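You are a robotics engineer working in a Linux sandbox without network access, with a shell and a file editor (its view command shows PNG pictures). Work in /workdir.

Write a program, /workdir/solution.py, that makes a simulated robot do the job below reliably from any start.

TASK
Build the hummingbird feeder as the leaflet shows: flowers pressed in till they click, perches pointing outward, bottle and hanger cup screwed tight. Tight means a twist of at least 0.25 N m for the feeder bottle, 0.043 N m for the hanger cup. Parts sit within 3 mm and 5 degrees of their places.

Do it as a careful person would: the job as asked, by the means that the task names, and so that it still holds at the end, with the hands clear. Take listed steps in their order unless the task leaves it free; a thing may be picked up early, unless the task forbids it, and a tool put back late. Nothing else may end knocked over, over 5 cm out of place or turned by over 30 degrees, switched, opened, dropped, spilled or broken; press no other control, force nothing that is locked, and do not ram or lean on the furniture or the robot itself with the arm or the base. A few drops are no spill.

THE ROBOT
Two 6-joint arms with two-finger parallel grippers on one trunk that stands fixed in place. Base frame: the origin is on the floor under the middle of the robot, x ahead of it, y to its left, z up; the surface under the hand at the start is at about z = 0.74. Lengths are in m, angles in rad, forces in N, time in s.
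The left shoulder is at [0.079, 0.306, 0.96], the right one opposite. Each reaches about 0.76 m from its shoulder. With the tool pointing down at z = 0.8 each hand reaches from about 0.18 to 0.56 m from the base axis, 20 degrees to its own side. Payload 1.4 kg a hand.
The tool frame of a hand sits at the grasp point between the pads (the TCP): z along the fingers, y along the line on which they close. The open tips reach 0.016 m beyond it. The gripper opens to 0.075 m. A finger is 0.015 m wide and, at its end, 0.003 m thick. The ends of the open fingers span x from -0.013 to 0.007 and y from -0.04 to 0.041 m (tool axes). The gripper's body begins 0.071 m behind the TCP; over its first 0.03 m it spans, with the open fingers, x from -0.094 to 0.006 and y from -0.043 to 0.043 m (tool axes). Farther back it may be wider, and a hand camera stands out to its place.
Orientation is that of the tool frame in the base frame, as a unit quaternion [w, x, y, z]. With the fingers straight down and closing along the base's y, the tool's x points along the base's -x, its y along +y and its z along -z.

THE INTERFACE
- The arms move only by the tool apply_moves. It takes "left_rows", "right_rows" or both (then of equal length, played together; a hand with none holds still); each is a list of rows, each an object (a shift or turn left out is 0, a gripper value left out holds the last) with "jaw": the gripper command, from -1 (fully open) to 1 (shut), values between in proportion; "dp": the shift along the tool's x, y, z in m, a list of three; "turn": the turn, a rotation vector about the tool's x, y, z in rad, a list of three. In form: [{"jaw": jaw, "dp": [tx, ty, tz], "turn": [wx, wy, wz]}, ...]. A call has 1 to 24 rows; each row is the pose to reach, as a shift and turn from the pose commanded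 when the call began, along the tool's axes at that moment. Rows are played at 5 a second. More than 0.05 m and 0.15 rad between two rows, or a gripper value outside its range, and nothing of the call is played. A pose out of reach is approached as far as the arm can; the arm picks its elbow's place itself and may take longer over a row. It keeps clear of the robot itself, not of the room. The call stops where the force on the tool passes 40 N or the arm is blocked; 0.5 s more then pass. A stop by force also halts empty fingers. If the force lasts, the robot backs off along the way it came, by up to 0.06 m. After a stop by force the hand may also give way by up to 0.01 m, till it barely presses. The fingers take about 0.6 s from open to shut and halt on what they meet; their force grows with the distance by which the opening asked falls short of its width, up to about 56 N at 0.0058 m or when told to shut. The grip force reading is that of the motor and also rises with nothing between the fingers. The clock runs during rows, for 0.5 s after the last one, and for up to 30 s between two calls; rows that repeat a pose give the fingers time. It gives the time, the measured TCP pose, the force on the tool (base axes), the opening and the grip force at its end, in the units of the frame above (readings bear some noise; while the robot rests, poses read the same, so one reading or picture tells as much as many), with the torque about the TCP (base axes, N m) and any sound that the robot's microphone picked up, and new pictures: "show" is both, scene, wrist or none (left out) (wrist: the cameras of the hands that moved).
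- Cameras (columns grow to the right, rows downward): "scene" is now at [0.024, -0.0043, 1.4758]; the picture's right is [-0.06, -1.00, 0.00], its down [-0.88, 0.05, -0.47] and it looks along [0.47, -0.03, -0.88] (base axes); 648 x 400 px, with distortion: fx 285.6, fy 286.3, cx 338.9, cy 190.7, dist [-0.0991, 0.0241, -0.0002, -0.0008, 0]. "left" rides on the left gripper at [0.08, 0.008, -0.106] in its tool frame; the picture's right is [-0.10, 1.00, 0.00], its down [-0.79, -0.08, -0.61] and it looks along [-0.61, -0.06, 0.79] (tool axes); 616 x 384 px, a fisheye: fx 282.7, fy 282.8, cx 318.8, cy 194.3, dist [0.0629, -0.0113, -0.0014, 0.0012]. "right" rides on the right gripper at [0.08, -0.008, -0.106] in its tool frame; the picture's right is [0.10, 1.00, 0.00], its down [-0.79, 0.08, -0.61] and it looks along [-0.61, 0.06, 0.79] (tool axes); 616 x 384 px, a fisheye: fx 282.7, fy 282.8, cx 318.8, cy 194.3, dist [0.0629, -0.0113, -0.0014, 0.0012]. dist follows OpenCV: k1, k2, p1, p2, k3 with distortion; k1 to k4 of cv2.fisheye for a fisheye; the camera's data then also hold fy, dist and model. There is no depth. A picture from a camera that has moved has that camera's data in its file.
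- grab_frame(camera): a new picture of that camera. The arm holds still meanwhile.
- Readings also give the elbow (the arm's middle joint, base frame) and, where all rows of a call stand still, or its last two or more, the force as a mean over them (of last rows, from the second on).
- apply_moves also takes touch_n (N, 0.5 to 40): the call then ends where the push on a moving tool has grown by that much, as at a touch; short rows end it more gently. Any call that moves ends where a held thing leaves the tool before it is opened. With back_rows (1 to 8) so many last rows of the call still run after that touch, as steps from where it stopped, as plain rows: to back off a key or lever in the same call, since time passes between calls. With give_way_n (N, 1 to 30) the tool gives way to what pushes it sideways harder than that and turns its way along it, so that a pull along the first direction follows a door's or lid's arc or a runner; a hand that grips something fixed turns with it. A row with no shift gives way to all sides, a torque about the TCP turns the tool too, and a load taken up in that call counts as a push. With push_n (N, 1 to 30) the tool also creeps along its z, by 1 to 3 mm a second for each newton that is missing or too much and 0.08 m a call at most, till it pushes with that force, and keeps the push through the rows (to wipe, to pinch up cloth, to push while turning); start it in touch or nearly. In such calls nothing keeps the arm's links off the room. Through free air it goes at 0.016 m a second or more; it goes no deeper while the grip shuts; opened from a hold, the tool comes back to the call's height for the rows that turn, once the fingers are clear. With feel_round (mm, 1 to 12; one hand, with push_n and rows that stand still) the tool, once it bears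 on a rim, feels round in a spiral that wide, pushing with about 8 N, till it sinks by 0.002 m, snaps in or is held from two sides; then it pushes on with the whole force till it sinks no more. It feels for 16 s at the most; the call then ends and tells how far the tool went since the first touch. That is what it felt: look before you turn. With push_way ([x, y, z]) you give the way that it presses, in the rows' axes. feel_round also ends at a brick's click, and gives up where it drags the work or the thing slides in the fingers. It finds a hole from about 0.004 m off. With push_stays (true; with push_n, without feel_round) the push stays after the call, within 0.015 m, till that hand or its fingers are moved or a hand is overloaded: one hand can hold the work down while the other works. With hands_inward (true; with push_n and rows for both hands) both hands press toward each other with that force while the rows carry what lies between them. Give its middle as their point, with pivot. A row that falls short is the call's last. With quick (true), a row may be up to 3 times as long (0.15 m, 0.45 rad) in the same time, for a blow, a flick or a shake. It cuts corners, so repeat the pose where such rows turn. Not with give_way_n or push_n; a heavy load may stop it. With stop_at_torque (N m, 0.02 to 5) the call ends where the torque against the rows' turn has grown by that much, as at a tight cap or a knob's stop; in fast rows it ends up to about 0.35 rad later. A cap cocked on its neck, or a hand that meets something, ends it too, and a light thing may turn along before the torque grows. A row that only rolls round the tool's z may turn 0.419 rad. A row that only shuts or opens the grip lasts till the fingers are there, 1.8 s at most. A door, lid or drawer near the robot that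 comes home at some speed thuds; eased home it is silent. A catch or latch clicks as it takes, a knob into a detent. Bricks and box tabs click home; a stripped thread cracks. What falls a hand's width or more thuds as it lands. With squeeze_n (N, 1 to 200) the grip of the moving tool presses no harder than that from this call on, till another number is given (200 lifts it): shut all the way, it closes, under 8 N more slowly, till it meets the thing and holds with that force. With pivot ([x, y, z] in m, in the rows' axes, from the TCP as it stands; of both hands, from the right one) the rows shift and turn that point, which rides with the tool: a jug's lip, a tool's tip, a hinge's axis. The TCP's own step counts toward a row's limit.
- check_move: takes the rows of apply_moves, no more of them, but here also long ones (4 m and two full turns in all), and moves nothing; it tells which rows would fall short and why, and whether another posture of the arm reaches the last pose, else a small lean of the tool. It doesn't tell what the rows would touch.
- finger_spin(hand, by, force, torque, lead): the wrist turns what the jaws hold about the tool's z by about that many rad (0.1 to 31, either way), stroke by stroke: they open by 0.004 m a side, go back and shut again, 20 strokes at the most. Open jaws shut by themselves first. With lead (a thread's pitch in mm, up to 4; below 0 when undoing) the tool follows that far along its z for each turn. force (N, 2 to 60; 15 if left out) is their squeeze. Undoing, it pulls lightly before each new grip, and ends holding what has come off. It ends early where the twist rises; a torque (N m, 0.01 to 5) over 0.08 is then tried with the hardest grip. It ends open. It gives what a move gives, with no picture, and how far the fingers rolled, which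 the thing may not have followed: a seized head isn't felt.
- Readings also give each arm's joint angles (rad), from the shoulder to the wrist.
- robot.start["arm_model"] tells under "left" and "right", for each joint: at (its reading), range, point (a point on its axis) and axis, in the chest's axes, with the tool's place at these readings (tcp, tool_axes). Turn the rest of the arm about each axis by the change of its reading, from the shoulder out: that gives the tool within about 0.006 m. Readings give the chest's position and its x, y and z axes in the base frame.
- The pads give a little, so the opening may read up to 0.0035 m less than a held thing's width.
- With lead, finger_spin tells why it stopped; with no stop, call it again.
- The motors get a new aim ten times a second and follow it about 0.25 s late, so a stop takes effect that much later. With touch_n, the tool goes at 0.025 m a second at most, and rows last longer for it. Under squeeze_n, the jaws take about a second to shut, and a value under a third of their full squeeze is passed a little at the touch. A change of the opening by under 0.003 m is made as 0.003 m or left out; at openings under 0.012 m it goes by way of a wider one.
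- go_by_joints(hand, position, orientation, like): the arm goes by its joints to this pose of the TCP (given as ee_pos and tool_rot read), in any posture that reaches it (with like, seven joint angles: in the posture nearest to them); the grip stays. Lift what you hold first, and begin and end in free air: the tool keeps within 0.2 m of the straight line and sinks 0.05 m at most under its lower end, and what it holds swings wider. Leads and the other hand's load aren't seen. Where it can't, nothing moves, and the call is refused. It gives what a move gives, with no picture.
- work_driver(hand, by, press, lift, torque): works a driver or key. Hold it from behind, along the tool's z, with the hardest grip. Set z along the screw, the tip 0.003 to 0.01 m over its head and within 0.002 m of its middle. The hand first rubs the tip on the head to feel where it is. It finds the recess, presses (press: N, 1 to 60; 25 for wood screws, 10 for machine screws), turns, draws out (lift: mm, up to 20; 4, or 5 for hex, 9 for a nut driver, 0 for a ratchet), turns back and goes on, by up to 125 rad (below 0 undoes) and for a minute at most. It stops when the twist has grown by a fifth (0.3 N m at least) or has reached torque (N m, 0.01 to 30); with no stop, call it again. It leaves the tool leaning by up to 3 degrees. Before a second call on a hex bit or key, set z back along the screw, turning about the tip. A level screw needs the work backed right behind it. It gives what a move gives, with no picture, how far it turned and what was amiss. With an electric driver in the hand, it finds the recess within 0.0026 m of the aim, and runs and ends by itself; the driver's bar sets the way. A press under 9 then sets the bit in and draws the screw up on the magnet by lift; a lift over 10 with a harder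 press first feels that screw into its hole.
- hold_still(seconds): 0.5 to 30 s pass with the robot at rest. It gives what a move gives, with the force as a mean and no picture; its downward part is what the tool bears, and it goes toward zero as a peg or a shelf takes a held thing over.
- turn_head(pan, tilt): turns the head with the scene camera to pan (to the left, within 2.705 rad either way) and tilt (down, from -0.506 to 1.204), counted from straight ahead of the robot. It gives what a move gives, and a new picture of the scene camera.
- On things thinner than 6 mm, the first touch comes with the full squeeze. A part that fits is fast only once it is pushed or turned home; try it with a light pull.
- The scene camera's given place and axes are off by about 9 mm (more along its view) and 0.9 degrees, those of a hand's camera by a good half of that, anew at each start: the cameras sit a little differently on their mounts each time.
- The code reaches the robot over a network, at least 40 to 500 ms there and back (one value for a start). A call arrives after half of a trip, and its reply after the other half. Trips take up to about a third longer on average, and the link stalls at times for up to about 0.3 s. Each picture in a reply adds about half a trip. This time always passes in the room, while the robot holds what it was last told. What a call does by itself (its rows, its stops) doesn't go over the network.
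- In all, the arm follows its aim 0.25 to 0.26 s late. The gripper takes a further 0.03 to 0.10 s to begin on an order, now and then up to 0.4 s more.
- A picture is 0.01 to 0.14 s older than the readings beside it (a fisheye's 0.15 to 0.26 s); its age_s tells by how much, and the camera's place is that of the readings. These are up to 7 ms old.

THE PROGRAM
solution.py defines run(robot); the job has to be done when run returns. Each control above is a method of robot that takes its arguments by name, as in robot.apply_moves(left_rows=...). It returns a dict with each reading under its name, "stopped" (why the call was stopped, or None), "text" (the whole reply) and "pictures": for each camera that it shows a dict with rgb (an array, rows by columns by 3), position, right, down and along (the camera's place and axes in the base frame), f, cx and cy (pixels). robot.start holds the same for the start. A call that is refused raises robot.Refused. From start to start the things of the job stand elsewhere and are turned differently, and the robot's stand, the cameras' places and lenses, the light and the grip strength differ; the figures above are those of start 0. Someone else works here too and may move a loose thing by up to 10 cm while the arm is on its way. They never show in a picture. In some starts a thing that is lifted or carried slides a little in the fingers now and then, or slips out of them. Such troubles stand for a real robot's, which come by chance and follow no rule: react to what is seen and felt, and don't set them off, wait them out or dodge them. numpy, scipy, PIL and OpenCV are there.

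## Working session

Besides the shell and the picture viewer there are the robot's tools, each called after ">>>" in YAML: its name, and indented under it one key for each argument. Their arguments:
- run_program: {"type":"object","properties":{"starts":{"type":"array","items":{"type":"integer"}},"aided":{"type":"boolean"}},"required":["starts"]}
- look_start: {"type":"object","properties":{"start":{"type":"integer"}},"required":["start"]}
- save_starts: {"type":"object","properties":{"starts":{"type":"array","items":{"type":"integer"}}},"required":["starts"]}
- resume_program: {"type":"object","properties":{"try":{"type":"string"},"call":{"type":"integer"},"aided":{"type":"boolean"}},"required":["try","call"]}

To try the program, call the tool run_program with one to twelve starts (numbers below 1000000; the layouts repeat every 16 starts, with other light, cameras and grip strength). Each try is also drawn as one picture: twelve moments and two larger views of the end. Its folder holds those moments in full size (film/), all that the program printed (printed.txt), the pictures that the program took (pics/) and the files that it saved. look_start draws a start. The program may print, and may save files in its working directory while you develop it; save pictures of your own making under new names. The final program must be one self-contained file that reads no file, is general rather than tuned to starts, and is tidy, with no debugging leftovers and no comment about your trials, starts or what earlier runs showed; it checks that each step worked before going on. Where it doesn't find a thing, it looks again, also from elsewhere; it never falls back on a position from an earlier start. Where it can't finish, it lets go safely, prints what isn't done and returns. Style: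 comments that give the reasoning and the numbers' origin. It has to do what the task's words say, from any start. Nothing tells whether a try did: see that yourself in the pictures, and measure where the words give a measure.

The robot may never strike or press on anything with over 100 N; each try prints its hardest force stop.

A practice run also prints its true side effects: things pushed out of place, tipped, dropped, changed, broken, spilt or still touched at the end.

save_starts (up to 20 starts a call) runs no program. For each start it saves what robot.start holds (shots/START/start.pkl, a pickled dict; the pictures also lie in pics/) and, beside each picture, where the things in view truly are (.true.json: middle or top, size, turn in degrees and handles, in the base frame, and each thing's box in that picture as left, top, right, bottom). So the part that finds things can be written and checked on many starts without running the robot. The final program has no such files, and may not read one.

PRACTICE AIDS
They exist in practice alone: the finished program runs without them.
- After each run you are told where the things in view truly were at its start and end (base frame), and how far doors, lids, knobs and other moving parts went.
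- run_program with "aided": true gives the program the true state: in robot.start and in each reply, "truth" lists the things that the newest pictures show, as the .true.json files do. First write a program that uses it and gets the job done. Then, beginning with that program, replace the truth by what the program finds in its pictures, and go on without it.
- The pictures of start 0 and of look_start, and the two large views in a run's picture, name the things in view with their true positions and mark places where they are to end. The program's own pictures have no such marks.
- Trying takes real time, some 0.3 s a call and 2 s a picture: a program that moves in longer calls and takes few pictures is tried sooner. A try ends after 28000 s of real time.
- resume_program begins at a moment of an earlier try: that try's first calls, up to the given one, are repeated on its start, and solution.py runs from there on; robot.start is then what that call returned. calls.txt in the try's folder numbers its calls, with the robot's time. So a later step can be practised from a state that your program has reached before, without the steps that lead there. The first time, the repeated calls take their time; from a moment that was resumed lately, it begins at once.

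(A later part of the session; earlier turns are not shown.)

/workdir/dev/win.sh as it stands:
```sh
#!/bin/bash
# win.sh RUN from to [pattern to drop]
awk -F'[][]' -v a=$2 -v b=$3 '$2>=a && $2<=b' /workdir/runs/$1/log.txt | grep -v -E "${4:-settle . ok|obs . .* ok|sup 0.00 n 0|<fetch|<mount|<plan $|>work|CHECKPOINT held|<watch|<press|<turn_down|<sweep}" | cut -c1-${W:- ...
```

View /workdir/tmp/a.png

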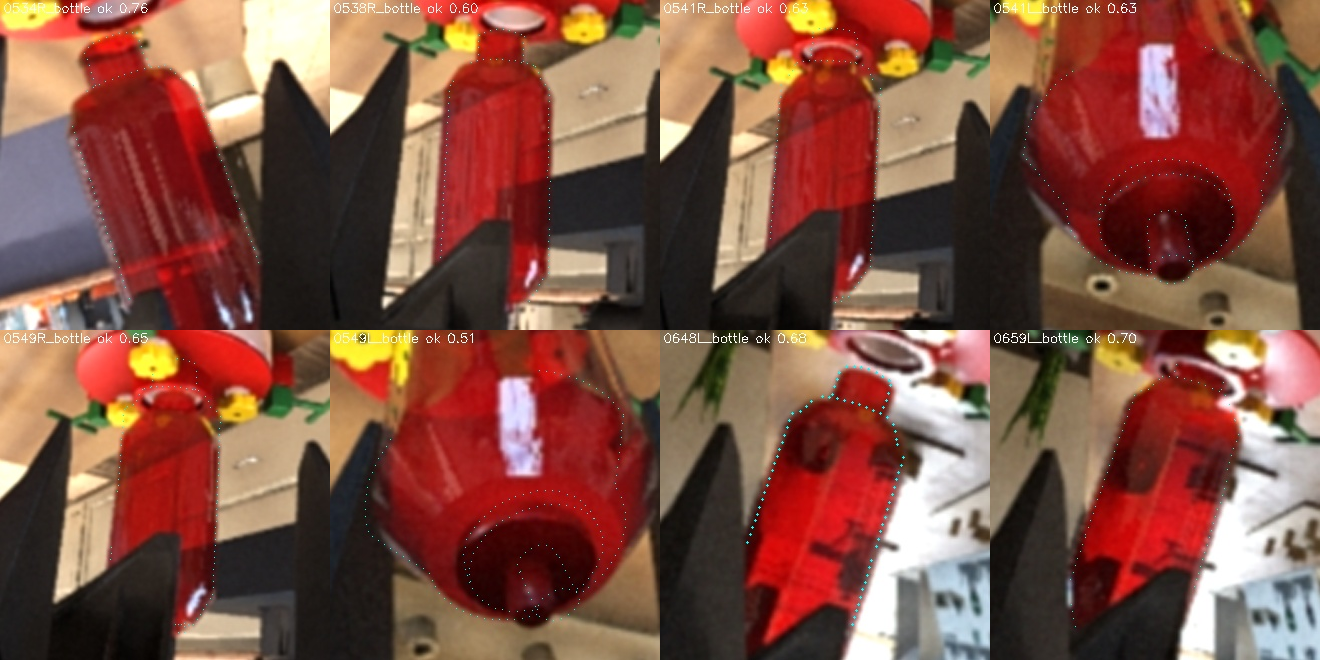

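```bash
cd /workdir; D='settle . ok|obs . (basin|cover|flower).* ok|sup 0.00 n 0|<press|<fetch|<mount|<plan $|>work|CHECKPOINT|IDENT.*None|plan_slide'; W=160 dev/win.sh 046_start66 381 500 "$D|obs.*ok"; echo; W=160 dev/win.sh 046_start66 565 586 "$D"; echo;  W=260 dev/win.sh 046_start66 700 729 "$D|obs.*ok"
```

```text
[394] settle r NO 5 [1.4 1.3 0.5 mm -0.4 0.1 -0.1 deg] -> [1.4 1.0 -1.3 mm 0.3 -0.4 0.4 deg]
[397] >take_aim right lag [  0.  -9. -39.  28.  -0.  -0.] F [ 0.9  0.  -0.7]
[399] <take width 13.4 grip off [3.5 0.6 -3.1 mm 1.5 -0.4 0.8 deg]
[399] >hand_over right k164 w5 at [39.5   -2.278 25.   ] z [-0.966  0.259 -0.   ] at (414.4 -103.4 143.8 | yaw 137.7 tilt 124.1)
[418] <hand_over width 4.6 grip off [-1.4 0.0 -0.5 mm 0.9 -0.1 0.5 deg]
[418] >hand_over left k56 w13 at [-5.283  0.    38.283] z [ 0.707  0.    -0.707] at (408.5 -14.9 98.7 | yaw 179.4 tilt 103.4)
[432] settle r NO 2 [-0.5 -2.4 -0.2 mm 0.3 0.2 -0.7 deg] -> [-0.3 -0.9 -0.2 mm 0.1 0.3 -0.3 deg]
[439] settle r NO 5 [-0.6 -3.1 0.3 mm 0.4 0.2 -0.3 deg] -> [-0.5 -0.9 0.2 mm 0.1 0.3 0.2 deg]
[445] <hand_over width 13.1 grip off [-0.8 -0.3 0.9 mm -0.7 0.7 0.6 deg]
[445] >hand_over right k127 w10 at [-0.    -9.466 10.536] z [ 0.     0.966 -0.259] at (414.7 -8.6 148.1 | yaw -73.2 tilt 102.9)
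[469] <hand_over width 9.4 grip off [-0.3 0.7 -1.4 mm 0.4 0.3 0.9 deg]
[469] >hand_over left k56 w13 at [-5.283  0.    38.283] z [ 0.707  0.    -0.707] at (410.3 -15.9 87.1 | yaw 166.5 tilt 143.3)
[496] <hand_over width 13.1 grip off [-0.9 -0.3 1.5 mm -0.2 1.1 0.0 deg]
[496] FAILED no hand can mount the perch as it is held
[496] >lay_down right perch9

[567] obs L perch9 ok sup 0.79 n 106 rel [0.9 0.4 1.3 mm -0.0 -0.2 -0.0 deg] own 0.1 0.0s
[574] obs L perch9 ok sup 0.77 n 144 rel [0.6 0.3 0.1 mm -0.4 0.3 -0.2 deg] own 0.7 0.0s
[574] <hand_over width 9.4 grip off [-1.3 -0.3 -0.7 mm -0.2 0.2 -0.5 deg]
[574] >hand_over left k56 w13 at [-5.283  0.    38.283] z [ 0.707  0.    -0.707] at (407.6 -15.9 88.5 | yaw -121.4 tilt 143.6)
[580] obs L perch9 ok sup 0.77 0.80 n 144 rel [0.0 0.0 -0.0 mm 0.1 0.0 -0.0 deg] own 0.0 0.1s
[585] obs R perch9 NO sup 0.22 0.47 0.45 0.49 0.51 0.49 0.53 0.48 0.52 0.55 0.48 0.52 0.52 0.52 n 76 rel [0.0 0.0 0.0 mm 0.0 0.0 0.0 deg] own 0.0 0.2s
[585] FAILED the right camera does not find the perch
[585] >lay_down left perch9

[701] settle r NO 3 [-2.7 0.3 -1.8 mm -0.1 1.1 0.6 deg] -> [-1.1 0.1 -0.6 mm -0.1 0.7 0.3 deg]
[703] <plunge aim [65.   0.   3.4] at [-11.1  -3.5  -1.2] mouth 18.0 F [-0.6  0.2  2.3]
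[704] obs R basin NO sup 0.06 0.10 0.17 0.07 0.06 n 805 rel [0.0 0.0 0.0 mm 0.0 0.0 0.0 deg] own 0.0 1.8s
[704] obs R perch9 NO sup 0.69 0.64 n 11 rel [0.0 0.0 0.0 mm 0.0 0.0 0.0 deg] own 0.0 0.1s
[704] <watch 0/1 in base (53.9 -3.5 2.2 | yaw 0.2 tilt 2.5) sd [1.1 0.5 0.5 mm 0.4 0.3 0.4 deg] F 2.3
[707] obs R basin NO sup 0.08 0.10 0.11 0.08 0.06 n 682 rel [0.0 0.0 0.0 mm 0.0 0.0 0.0 deg] own 0.0 2.9s
[707] obs R perch9 NO sup 0.29 0.31 0.32 0.30 0.31 0.33 0.27 0.21 0.26 0.33 0.30 0.12 0.34 0.10 n 37 rel [0.0 0.0 0.0 mm 0.0 0.0 0.0 deg] own 0.0 0.4s
[707] <watch 0/1 in base (56.0 -2.5 17.4 | yaw -0.0 tilt 1.9) sd [1.2 0.7 0.7 mm 0.4 0.3 0.4 deg] F -2.8
[710] settle r NO 3 [8.6 2.3 7.3 mm 0.6 -1.9 -0.0 deg] -> [5.4 1.8 5.0 mm 0.5 -1.2 0.1 deg]
[711] <plunge aim [64.9 -0.2  3.4] at [-6.5 -1.9  5.6] mouth 18.0 F [-0.7 -0.4  0. ]
[712] obs R basin NO sup 0.11 0.42 0.18 0.11 0.11 n 713 rel [0.0 0.0 0.0 mm 0.0 0.0 0.0 deg] own 0.0 2.0s
[712] obs R perch9 NO sup 0.50 0.74 0.75 0.77 0.72 0.73 0.33 0.75 0.66 0.59 0.69 0.29 0.73 0.73 n 27 rel [0.0 0.0 0.0 mm 0.0 0.0 0.0 deg] own 0.0 0.4s
[712] <watch 0/1 in base (58.4 -2.0 9.0 | yaw -0.0 tilt 1.5) sd [1.2 0.8 0.8 mm 0.4 0.4 0.4 deg] F 0.0
[715] <watch 2/1 in base (72.5 1.9 26.4 | yaw -0.4 tilt 0.7) sd [0.7 0.2 0.2 mm 0.3 0.2 0.3 deg] F -0.1
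[718] settle r NO 3 [-7.6 -2.1 -2.1 mm 0.2 -0.6 0.4 deg] -> [-0.7 -0.3 2.1 mm 0.5 -1.6 0.0 deg]
[720] <plunge aim [64.9 -0.2  3.4] at [1.  0.  6.9] mouth 18.0 F [0.2 0.5 0.7]
[721] obs R perch9 NO sup 0.53 0.63 0.64 0.59 0.53 0.53 0.38 0.50 0.52 0.58 0.65 0.32 0.66 0.59 n 30 rel [0.0 0.0 0.0 mm 0.0 0.0 0.0 deg] own 0.0 0.4s
[721] <watch 1/1 in base (66.4 -0.2 10.7 | yaw 0.0 tilt 0.2) sd [0.7 0.2 0.2 mm 0.3 0.2 0.2 deg] F 0.7
[724] apply_moves: stopped in row 5 (right hand): the arm was blocked (hand on something outside); the commanded pose is now the measured one
[724] >take_aim right lag [  3. 107.  65. 220. -37.  -3.] F [0.5 0.2 0.5]
[725] FAILED the right arm stopped: stopped in row 5 (right hand): the arm was blocked (hand on something outside); the commanded pose is now the measured one
[729] <watch 2/1 in base (66.0 -0.6 4.0 | yaw 1.2 tilt 3.8) sd [1.2 0.3 0.3 mm 0.3 0.3 0.5 deg] F 0.5
[729] in_place perch 1 aside 1.2 height 0.6 angle 4.0
[729] <plan NONE
[729] FAILED there is no way to take and mount a perch
```

```bash
cd /workdir; D='settle . ok|obs . (basin|cover|flower).* ok|sup 0.00 n 0|<press|<fetch|<mount|<plan $|>work|CHECKPOINT|IDENT.*None|plan_slide'; W=160 dev/win.sh 046_start67 418 437 "$D"; W=160 dev/win.sh 046_start67 509 575 "$D|obs.*ok"; echo; W=160 dev/win.sh 046_start67 900 925 "$D"; echo;  W=160 dev/win.sh 046_start68 379 412 "$D"
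```

```text
[420] obs L perch5 ok sup 0.75 0.77 n 141 rel [-0.0 -0.1 0.0 mm 0.1 0.0 -0.0 deg] own 0.1 0.1s
[425] obs R perch5 ok sup 0.82 n 121 rel [0.6 -0.8 -2.0 mm 0.2 -0.3 -0.1 deg] own 0.1 0.0s
[429] obs R perch5 ok sup 0.88 n 129 rel [-0.6 -0.1 -0.3 mm 0.1 -0.1 -0.0 deg] own 0.0 0.0s
[430] >take_aim right lag [ -5.  17. -25.  10.  -3.  -1.] F [-2.6 -1.9  2. ]
[436] settle r NO 5 [-2.9 5.4 2.4 mm -0.5 -0.4 -0.1 deg] -> [-2.3 4.8 1.5 mm -0.4 -0.5 -0.3 deg]
[436] FAILED the right hand does not get to the perch
[437] >lay_down left perch5
[509] <watch 2/1 in base (-32.8 -59.2 3.9 | yaw -121.0 tilt 1.8) sd [1.0 0.5 0.7 mm 0.8 0.7 0.4 deg] F -1.3
[509] in_place perch 3 aside 3.0 height 0.5 angle 2.1
[509] >grasp right perch7 (544.9 -467.9 10.4 | yaw 111.7 tilt 36.1) k96 w10 at [-4.9    0.    16.487] z [ 0.5    0.    -0.866] open 26 tilt 11 c 1.3
[517] settle r NO 2 [-2.2 -0.1 1.7 mm 0.0 0.1 0.1 deg] -> [-2.5 1.1 -3.4 mm -0.2 0.4 0.1 deg]
[522] FAILED the right fingers have not closed on the perch
[535] IDENT at [ 0.55  -0.452] -> perch7(544.5 -467.1 8.8 | yaw 112.0 tilt 36.0) [0.85 0.85 0.84 0.84 0.84 0.84] 2.2s
[535] >grasp right perch7 (544.5 -467.1 8.8 | yaw 112.0 tilt 36.0) k96 w10 at [-4.9    0.    16.487] z [ 0.5    0.    -0.866] open 26 tilt 11 c 5.3
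[542] settle r NO 2 [-1.5 0.5 -0.5 mm -0.0 -0.2 0.2 deg] -> [-1.2 0.2 -1.6 mm 0.1 0.0 0.2 deg]
[546] FAILED the right fingers have not closed on the perch
[559] IDENT at [ 0.55  -0.449] -> perch7(544.4 -467.5 8.5 | yaw 111.7 tilt 36.0) [0.88 0.87 0.87 0.87 0.87 0.87] 2.4s
[559] >grasp right perch7 (544.4 -467.5 8.5 | yaw 111.7 tilt 36.0) k65 w13 at [ 4.666  0.    40.949] z [-0.259  0.    -0.966] open 29 tilt 56 c 5.3
[573] <take width 13.2 grip off [0.1 -0.1 0.9 mm -0.7 -1.2 0.6 deg]
[573] >hand_over right k127 w10 at [-0.    -9.466 10.536] z [ 0.     0.966 -0.259] at (411.3 100.0 93.3 | yaw 135.3 tilt 127.1)

[901] >grasp right bottle (444.6 -181.5 31.5 | yaw -5.0 tilt 89.9) k26 w55 at [ 4.8  0.  42. ] z [-1.  0. -0.] open 71 tilt 0 c 0.0
[906] obs R bottle ok sup 0.38 0.61 0.41 0.07 0.06 n 164 rel [2.1 -1.1 -0.0 mm 0.5 -0.1 0.1 deg] own 1.1 0.1s
[908] obs R bottle ok sup 0.45 0.51 0.49 0.17 0.07 n 179 rel [-0.1 -0.3 -0.2 mm -0.0 0.1 0.0 deg] own 0.2 0.2s
[913] obs R bottle ok sup 0.40 0.41 0.47 0.19 0.32 0.37 0.34 0.14 0.38 0.31 0.37 0.38 0.35 0.18 n 185 rel [1.4 0.2 -0.1 mm 0.2 -2.1 0.0 deg] own 1.5 0.4s
[913] <take width 54.8 grip off [-1.0 0.6 0.1 mm -0.1 -2.3 -0.1 deg]
[913] >hand_over right k605 w55 at [  0.   -0.  112.8] z [-0.  0. -1.] at (410.6 -104.7 91.6 | yaw 145.3 tilt 121.0)
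[917] obs R bottle ok sup 0.50 0.49 0.52 0.48 0.40 0.56 0.41 0.19 0.43 0.34 0.44 0.54 0.53 0.17 n 183 rel [-0.6 -0.1 0.0 mm 0.1 0.6 0.0 deg] own 0.6 0.6s
[922] obs L bottle NO sup 0.28 0.28 0.22 0.28 0.26 0.32 0.11 0.18 0.27 0.37 0.25 0.29 0.22 0.13 n 135 rel [0.0 0.0 0.0 mm 0.0 0.0 0.0 deg] own 0.0 0.4s
[922] FAILED the left camera does not find the bottle
[923] >lay_down right bottle

[379] obs R perch5 ok sup 0.23 0.75 0.68 0.76 0.62 0.75 0.78 0.75 0.68 0.73 0.74 0.71 0.63 0.74 n 113 rel [1.1 1.0 -5.8 mm 1.3 -0.6 -1.5 deg] own 6.0 0.7s
[379] <watch 2/1 in base (-31.5 -58.1 3.6 | yaw -121.9 tilt 1.8) sd [1.0 0.5 0.8 mm 0.9 0.8 0.5 deg] F -0.2
[379] in_place perch 3 aside 2.0 height 0.2 angle 2.6
[379] >grasp right perch9 (502.7 -412.9 2.7 | yaw 21.4 tilt 35.9) k18 w13 at [-6.223  0.    34.223] z [ 0.707  0.    -0.707] open 29 tilt 9 c 0.0
[384] obs R perch9 ok sup 0.53 0.61 0.62 0.41 0.45 n 89 rel [-0.2 0.9 0.5 mm 0.5 -0.3 0.4 deg] own 0.2 0.5s
[386] obs R perch9 NO sup 0.42 0.37 0.36 0.27 0.37 n 84 rel [0.0 0.0 0.0 mm 0.0 0.0 0.0 deg] own 0.0 0.4s
[386] FAILED the right camera does not find the perch
[396] obs R perch9 ok sup 0.89 n 128 rel [-0.1 0.0 0.1 mm -0.4 0.2 -0.5 deg] own 0.3 0.0s
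[396] IDENT at [ 0.521 -0.404] -> perch9(502.3 -412.8 2.8 | yaw 20.6 tilt 36.7) [0.87 0.86 0.86 0.86 0.85 0.85] 3.0s
[396] >grasp right perch9 (502.3 -412.8 2.8 | yaw 20.6 tilt 36.7) k50 w13 at [-8.3  0.  31. ] z [1. 0. 0.] open 29 tilt 53 c 0.6
[401] obs R perch9 ok sup 0.82 n 95 rel [0.8 -0.1 1.3 mm 0.7 -0.9 0.9 deg] own 0.7 0.0s
[405] obs R perch9 ok sup 0.83 n 106 rel [0.0 -0.3 0.5 mm 0.1 -0.2 0.2 deg] own 0.1 0.0s
[411] obs R perch9 ok sup 0.86 n 117 rel [0.4 0.3 0.6 mm -0.5 -0.5 0.4 deg] own 0.8 0.1s
[411] <take width 13.3 grip off [-0.3 -0.1 0.9 mm -0.2 -0.1 -0.1 deg]
[411] FAILED no hand can mount the perch as it is held
[411] >lay_down right perch9
```

```bash
cd /workdir; python3 - <<'E'
import glob,cv2,numpy as np
L=['66/0585R_perch','66/0699R_basin','66/0704R_basin','66/0715R_basin','67/0913R_bottle','67/0922L_bottle','68/0386R_perch','70/0308R_flower','65/1884R_cup','65/2172R_cup','65/2166L_cup','67/0429R_perch']
ims=[]
for x in L:
    s,p=x.split('/');f=glob.glob(f'runs/046_start{s}/ov/{p}*')
    if not f: f=sorted(glob.glob(f'runs/046_start{s}/ov/{p[:3]}?{p[4:]}*'))[-1:]
    ims.append(cv2.imread(f[0]) if f else np.zeros((330,330,3),np.uint8))
cv2.imwrite('tmp/a.png',np.vstack([np.hstack(ims[i:i+4]) for i in range(0,12,4)]))
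E
D='settle . ok|sup 0.00 n 0|<press|<fetch|<mount|<plan $|>work|CHECKPOINT|IDENT.*None|plan_slide'; W=160 dev/win.sh 046_start66 672 702 "$D"
```

```text
[674] obs R perch9 ok sup 0.42 0.73 0.83 0.73 0.74 0.83 0.74 0.72 0.71 0.82 0.81 0.72 0.82 0.74 n 86 rel [-1.0 -3.8 0.2 mm -0.2 1.7 0.3 deg] own 0.7 0.4s
[677] settle r NO 2 [0.4 1.4 -0.8 mm -0.0 0.4 -0.2 deg] -> [0.6 0.9 -1.0 mm 0.1 0.4 -0.4 deg]
[678] obs R perch9 ok sup 0.60 0.69 0.69 0.66 0.68 0.73 0.68 0.70 0.69 0.70 0.70 0.66 0.74 0.69 n 85 rel [-2.0 -0.1 -0.5 mm -0.0 -0.9 0.2 deg] own 0.3 0.3s
[689] obs R perch9 ok sup 0.77 0.78 n 93 rel [1.1 -0.7 -1.0 mm 0.1 -0.5 0.3 deg] own 1.6 0.1s
[689] <hand_over width 13.1 grip off [0.8 -0.2 0.5 mm -0.3 -0.8 -0.2 deg]
[689] >insert right seat [65.   0.   3.4] basin (418.1 113.4 0.8 | yaw 31.6 tilt 0.3)
[696] obs R basin ok sup 0.71 0.75 n 434 rel [-0.0 1.0 -1.2 mm 0.2 -0.2 -0.2 deg] own 0.9 0.4s
[696] obs R perch9 ok sup 0.71 0.73 n 96 rel [0.4 0.1 -0.1 mm 0.1 -0.2 0.1 deg] own 0.4 0.1s
[696] <watch 2/1 in base (67.0 -0.2 40.8 | yaw 0.1 tilt 0.2) sd [0.5 0.3 0.2 mm 0.3 0.3 0.3 deg] F 0.7
[698] obs R basin ok sup 0.76 0.75 n 592 rel [-0.1 0.0 0.3 mm -0.2 -0.0 -0.0 deg] own 0.2 0.5s
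[698] obs R perch9 ok sup 0.63 0.73 n 73 rel [1.9 0.2 -1.1 mm -0.2 -1.3 -0.6 deg] own 2.2 0.1s
[698] <watch 2/1 in base (67.7 -0.3 26.3 | yaw -0.6 tilt 1.1) sd [1.0 0.3 0.3 mm 0.4 0.3 0.4 deg] F 0.2
[701] settle r NO 3 [-2.7 0.3 -1.8 mm -0.1 1.1 0.6 deg] -> [-1.1 0.1 -0.6 mm -0.1 0.7 0.3 deg]
```

View /workdir/tmp/a.png

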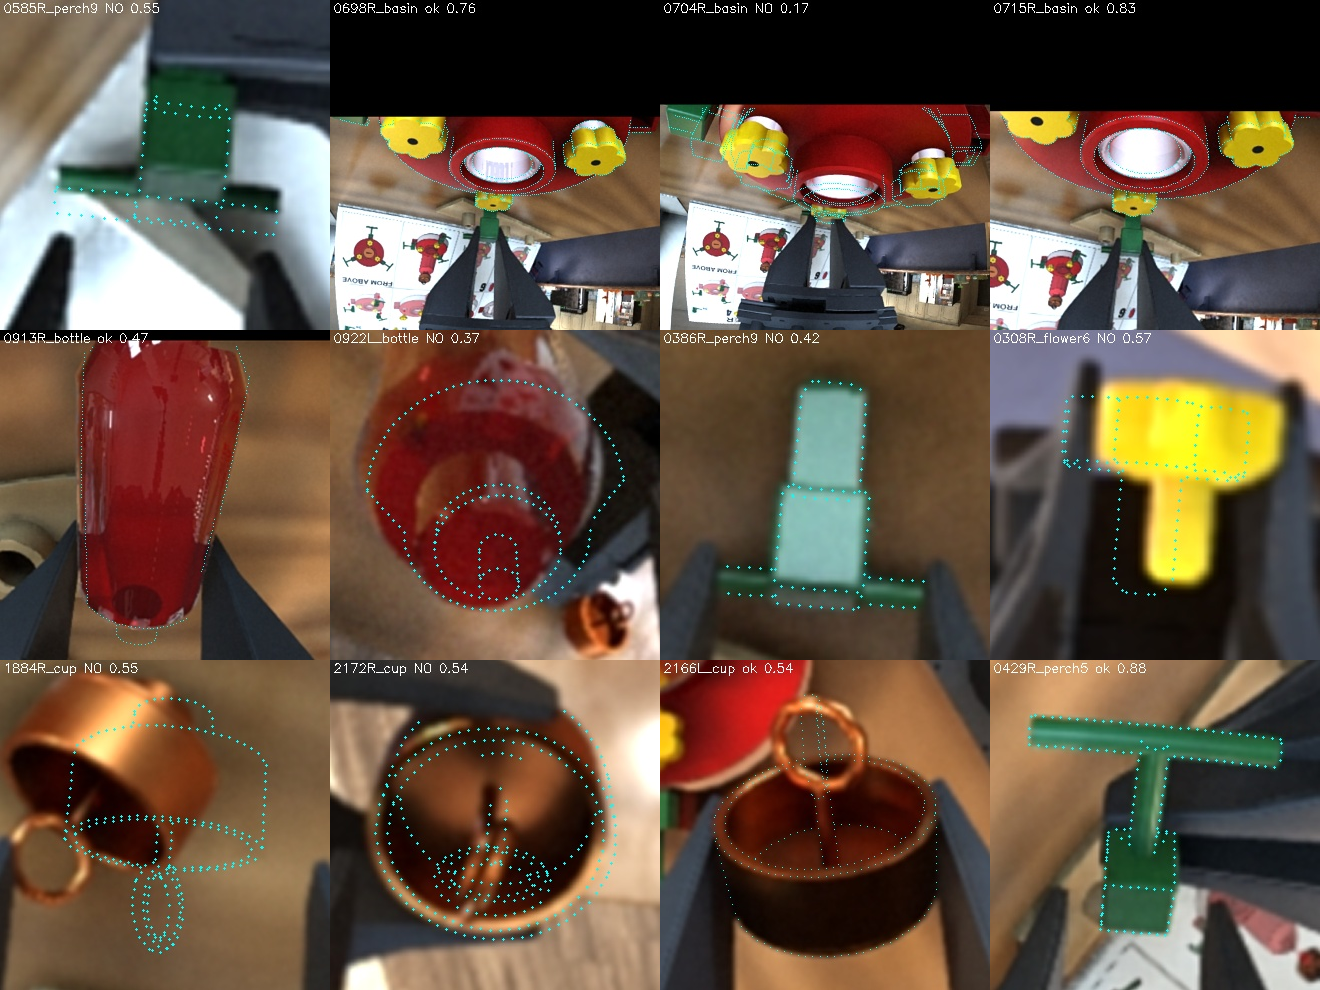

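```bash
cd /workdir; grep -h -E ">(grasp|hand_over).* w3 " runs/046*/log.txt | wc -l; grep -h -E ">grasp.*cup" runs/046*/log.txt | grep -o " w[0-9]* " | sort | uniq -c; D='settle . ok|obs . (basin|cover).* ok|sup 0.00 n 0|<press|<fetch|<mount|<plan $|>work|CHECKPOINT|IDENT.*None|plan_slide'; W=160 dev/win.sh 046_start69 852 870 "$D"; echo; W=160 dev/win.sh 046_start72 300 350 "${D/<press|/}|obs.*ok"; echo;  grep -B12 -A1 "flower is not on" runs/046_start71/log.txt | cut -c1-170
```

```text
2
      1  w3 
     35  w45 
[854] obs L cup ok sup 0.86 n 125 rel [0.1 -0.0 0.0 mm -0.0 -0.2 1.4 deg] own 0.1 0.0s
[854] IDENT at [0.377 0.052] -> cup(362.2 53.0 22.6 | yaw 119.8 tilt 89.0) [0.79 0.79 0.78 0.78 0.78 0.78] 5.0s
[854] >grasp left cup (362.2 53.0 22.6 | yaw 119.8 tilt 89.0) k184 w45 at [ 0.     7.621 19.6  ] z [-0.    -0.866  0.5  ] open 61 tilt 38 c 0.3
[859] obs L cup ok sup 0.39 0.61 0.61 0.22 0.23 n 165 rel [-0.3 -0.6 2.3 mm 3.8 0.3 -5.2 deg] own 2.4 0.2s
[863] obs L cup ok sup 0.61 0.60 0.59 0.27 0.25 n 182 rel [-0.7 1.4 -1.1 mm 0.3 0.2 0.4 deg] own 1.2 0.2s
[869] settle l NO 5 [0.2 3.7 3.1 mm -0.5 -0.2 -0.2 deg] -> [0.0 3.8 3.1 mm -0.5 -0.3 -0.2 deg]
[869] FAILED the left hand does not get to the hanger cup

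[304] <take width 24.2 grip off [0.3 0.2 1.3 mm -1.2 -0.4 -0.2 deg]
[304] >insert right seat [-20.    -34.641  19.5  ] basin (346.3 -16.0 0.8 | yaw 78.6 tilt 0.1)
[307] <watch 2/1 in base (-21.3 -30.3 48.6 | yaw 148.3 tilt 5.2) sd [1.1 0.7 0.6 mm 1.6 2.9 0.5 deg] F 0.1
[309] <watch 2/1 in base (-20.1 -33.9 36.2 | yaw 150.0 tilt 1.1) sd [0.9 0.5 0.5 mm 1.2 2.3 0.4 deg] F -0.1
[310] <plunge aim [-20.  -34.6  19.5] at [ 1.6 -1.1  6.2] mouth 12.7 F [0.1 0.5 0.4]
[311] <watch 2/1 in base (-20.9 -32.7 25.4 | yaw 150.1 tilt 0.4) sd [0.8 0.4 0.4 mm 1.0 2.0 0.3 deg] F 0.4
[313] <press [-0. -0. -8.] z 47.9 F [0.8, 1.4, 5.5] w 24.0
[314] <press [ -0.  -0. -13.] z 45.0 F [0.9, 1.6, 12.2] w 24.0
[315] <press [ -0.  -0. -18.] z 43.7 F [1.5, 0.3, 15.7] w 24.0
[316] <press [ -0.  -0. -23.] z 42.4 F [1.9, 0.8, 20.5] w 24.0
[318] <press [ -0.  -0. -28.] z 40.2 F [2.4, 0.5, 25.3] w 24.0
[320] <press [ -0.  -0. -35.] z 34.8 F [0.1, 1.2, 30.6] w 24.0
[324] <watch 2/1 in base (-20.6 -33.5 21.4 | yaw 148.3 tilt 0.7) sd [0.4 0.5 0.6 mm 1.3 1.0 0.4 deg] F 0.1
[324] in_place flower 3 aside 1.3 height 1.9 angle 0.7
[324] FAILED the flower has not clicked
[328] >grasp right flower4 (371.1 -45.7 22.9 | yaw -134.7 tilt 0.7) k120 w23 at [ 0.  -0.  30.3] z [-0.  0. -1.] open 39 tilt 1 c 0.6
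[340] apply_moves: heard: snap
[340] <press [-0. -0. -8.] z 50.6 F [1.1, 0.1, 7.0] w 24.0
[344] <watch 2/1 in base (-20.0 -35.1 18.2 | yaw 148.5 tilt 0.6) sd [0.4 0.5 0.5 mm 0.9 0.9 0.5 deg] F -1.1
[344] >grasp left flower6 (337.7 194.1 24.0 | yaw 79.0 tilt 179.0) k171 w7 at [-6.001 -3.465 -1.93 ] z [0.612 0.354 0.707] open 23 tilt 45 c 0.9

[258] <press [ -0.  -0. -28.] z 47.5 F [-1.7, 0.5, 25.0] w 23.6
[260] <press [ -0.  -0. -35.] z 42.0 F [-1.8, 0.9, 33.0] w 23.6
[264] obs L basin ok sup 0.65 0.65 n 545 rel [0.0 0.0 0.8 mm -0.1 -0.0 -0.2 deg] own 0.2 0.4s
[264] obs L flower6 NO sup 0.15 0.35 0.35 0.37 0.41 0.44 0.38 0.35 0.35 0.47 0.32 0.38 0.35 0.38 n 85 rel [0.0 0.0 0.0 mm 0.0 0.0 0.0 deg] own 0.0 0.4s
[264] <watch 1/1 in base (-20.4 -34.7 26.7 | yaw -179.1 tilt 0.1) sd [0.8 0.9 1.2 mm 1.8 1.8 1.2 deg] F -0.7
[267] obs L basin ok sup 0.72 0.71 n 664 rel [0.5 0.7 -0.4 mm -0.1 0.1 -0.0 deg] own 0.3 0.8s
[267] obs L flower6 NO sup 0.14 0.42 0.41 0.41 0.42 0.43 0.41 0.41 0.39 0.35 0.41 0.38 0.39 0.39 n 86 rel [0.0 0.0 0.0 mm 0.0 0.0 0.0 deg] own 0.0 0.4s
[267] <watch 1/1 in base (-20.5 -34.7 27.0 | yaw -178.7 tilt 0.3) sd [0.7 0.8 0.9 mm 1.5 1.6 1.0 deg] F -1.0
[270] obs L basin ok sup 0.67 0.68 n 627 rel [-1.4 1.2 -0.5 mm -0.2 0.0 0.4 deg] own 0.6 1.6s
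[270] obs L flower6 ok sup 0.21 0.33 0.30 0.31 0.30 0.64 0.25 0.24 0.34 0.29 0.19 0.27 0.31 0.32 n 75 rel [0.9 3.2 4.0 mm 28.5 -11.4 -0.9 deg] own 5.2 0.7s
[270] <watch 2/1 in base (-21.4 -38.1 31.1 | yaw 177.6 tilt 30.4) sd [1.1 0.2 0.4 mm 0.5 0.7 1.1 deg] F -0.3
[270] in_place flower 3 aside 3.7 height 11.6 angle 30.4
[270] FAILED the flower is not on its seat
[274] obs S basin ok sup 0.87 n 220 rel [2.0 -0.3 2.7 mm -0.1 0.1 0.3 deg] own 1.2 0.1s
```

```bash
cd /workdir; D='settle . ok|obs . (basin|cover).* ok|sup 0.00 n 0|<fetch|<mount|<plan $|>work|CHECKPOINT|IDENT.*None|plan_slide'; W=170 dev/win.sh 046_start71 228 258 "$D"; W=150 dev/win.sh 046_start71 271 330 "$D|obs.*ok" | head -20; python3 dev/ov.py 046:71 240-270 >/dev/null; python3 dev/ov.py 046:71 024?L_flower 025?L_flower 026?L_flower 0270L_flower
```

```text
[231] obs L flower6 ok sup 0.76 0.79 n 84 rel [-0.4 -0.3 -0.3 mm -1.1 -0.3 0.2 deg] own 0.6 0.1s
[231] <take width 23.9 grip off [-1.2 -0.1 -0.2 mm -0.8 -0.9 0.1 deg]
[231] >insert left seat [-20.    -34.641  19.5  ] basin (386.4 42.9 1.3 | yaw -107.7 tilt 0.0)
[235] obs L flower6 ok sup 0.79 n 84 rel [-0.2 -0.1 -0.4 mm 0.1 0.1 -0.2 deg] own 0.5 0.0s
[235] <watch 2/1 in base (-17.4 -33.9 49.4 | yaw 179.6 tilt 0.3) sd [0.4 0.4 0.5 mm 0.7 0.7 0.5 deg] F 0.5
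[237] obs L flower6 ok sup 0.77 n 84 rel [-0.0 -0.1 -0.1 mm -0.0 -0.0 0.1 deg] own 0.1 0.0s
[237] <watch 2/1 in base (-20.0 -35.1 37.0 | yaw -179.8 tilt 0.2) sd [0.3 0.3 0.4 mm 0.6 0.6 0.4 deg] F 0.1
[242] <press [-0. -0. -4.] z 55.6 F [0.0, 1.5, 0.9] w 23.9
[242] <plunge aim [-20.  -34.6  19.5] at [-0.4 -0.7  4.2] mouth 12.7 F [0.  1.5 0.9]
[243] obs L flower6 ok sup 0.71 0.80 n 84 rel [-3.0 -2.8 -3.4 mm -2.4 2.7 -2.4 deg] own 5.3 0.3s
[243] <watch 2/1 in base (-16.1 -30.9 20.9 | yaw 177.6 tilt 3.5) sd [0.5 0.6 0.6 mm 1.0 1.1 0.7 deg] F 0.9
[246] obs L flower6 ok sup 0.76 0.79 n 78 rel [0.1 0.2 0.2 mm 0.0 -0.1 0.1 deg] own 0.3 0.1s
[246] <watch 2/1 in base (-20.5 -34.8 36.9 | yaw -179.8 tilt 0.3) sd [0.4 0.4 0.5 mm 0.7 0.9 0.5 deg] F 0.1
[250] <plunge aim [-20.1 -34.6  19.5] at [-0.5 -0.5  6.4] mouth 12.7 F [ 0.1 -0.8  4.9]
[251] obs L flower6 ok sup 0.77 n 78 rel [0.1 -0.0 0.0 mm -0.1 -0.3 0.1 deg] own 0.1 0.0s
[251] <watch 2/1 in base (-20.3 -34.7 26.4 | yaw -179.9 tilt 0.4) sd [0.3 0.3 0.4 mm 0.6 0.7 0.4 deg] F 4.9
[253] <press [-0. -0. -8.] z 61.3 F [-0.5, -0.9, 9.1] w 23.9
[254] <press [ -0.  -0. -13.] z 60.5 F [0.4, -1.0, 13.2] w 23.9
[255] <press [ -0.  -0. -18.] z 59.8 F [-0.9, 1.0, 15.8] w 23.9
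[256] <press [ -0.  -0. -23.] z 51.5 F [-0.2, -1.8, 12.0] w 24.5
[258] <press [ -0.  -0. -28.] z 47.5 F [-1.7, 0.5, 25.0] w 23.6
[274] >grasp left flower8 (503.9 379.7 0.6 | yaw 179.6 tilt 0.6) k120 w23 at [ 0.  -0.  30.3] z [-0.  0. -1.] open 39 tilt 1 c 0.0
[286] <take width 24.2 grip off [-1.9 0.1 1.9 mm 0.7 -0.5 0.0 deg]
[286] >insert left seat [40.   0.  19.5] basin (388.0 43.8 1.3 | yaw -107.7 tilt 0.2)
[290] <watch 2/1 in base (42.7 -1.8 50.7 | yaw -119.8 tilt 0.7) sd [0.3 0.4 0.4 mm 0.7 0.8 0.5 deg] F -0.1
[292] <watch 2/1 in base (40.4 0.7 37.0 | yaw -119.6 tilt 0.3) sd [0.3 0.3 0.4 mm 0.5 0.6 0.4 deg] F -0.8
[294] <plunge aim [40.   0.  19.5] at [1.1 0.6 5.3] mouth 12.7 F [0.2 0.7 0.1]
[295] <watch 2/1 in base (40.6 -1.1 25.0 | yaw -119.7 tilt 0.0) sd [0.2 0.3 0.3 mm 0.5 0.6 0.4 deg] F 0.1
[297] <press [-0. -0. -8.] z 51.0 F [0.4, -0.1, 6.8] w 24.2
[298] apply_moves: heard: snap
[298] <press [ -0.  -0. -13.] z 49.2 F [0.4, 0.4, 11.9] w 24.2
[302] <watch 2/1 in base (38.6 -0.5 21.2 | yaw -120.2 tilt 1.4) sd [0.5 0.6 0.6 mm 1.2 1.2 0.7 deg] F -0.9
[302] >grasp right flower6 (358.8 76.8 32.6 | yaw 71.4 tilt 30.8) k75 w23 at [ 1.333  2.309 29.949] z [-0.129 -0.224 -0.966] open 39 tilt 16 c 1.2
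[320] <take width 23.9 grip off [-0.9 -0.4 0.3 mm -2.6 1.0 -1.7 deg]
[320] >insert right seat [-20.    -34.641  19.5  ] basin (388.2 44.4 1.3 | yaw -107.9 tilt 0.1)
[324] <watch 2/1 in base (-19.7 -35.2 52.1 | yaw 0.3 tilt 0.7) sd [0.2 0.4 0.3 mm 0.4 0.4 0.5 deg] F -0.5
[326] <watch 2/1 in base (-19.5 -35.7 37.3 | yaw -0.0 tilt 0.0) sd [0.2 0.3 0.3 mm 0.3 0.3 0.4 deg] F 0.4
[328] <plunge aim [-20.  -34.6  19.5] at [ 0.3 -0.3  5.6] mouth 12.7 F [ 0.5 -0.6  1.3]
[329] <watch 2/1 in base (-19.9 -35.3 25.4 | yaw 0.2 tilt 0.2) sd [0.2 0.3 0.3 mm 0.3 0.3 0.3 deg] F 1.3
6
```

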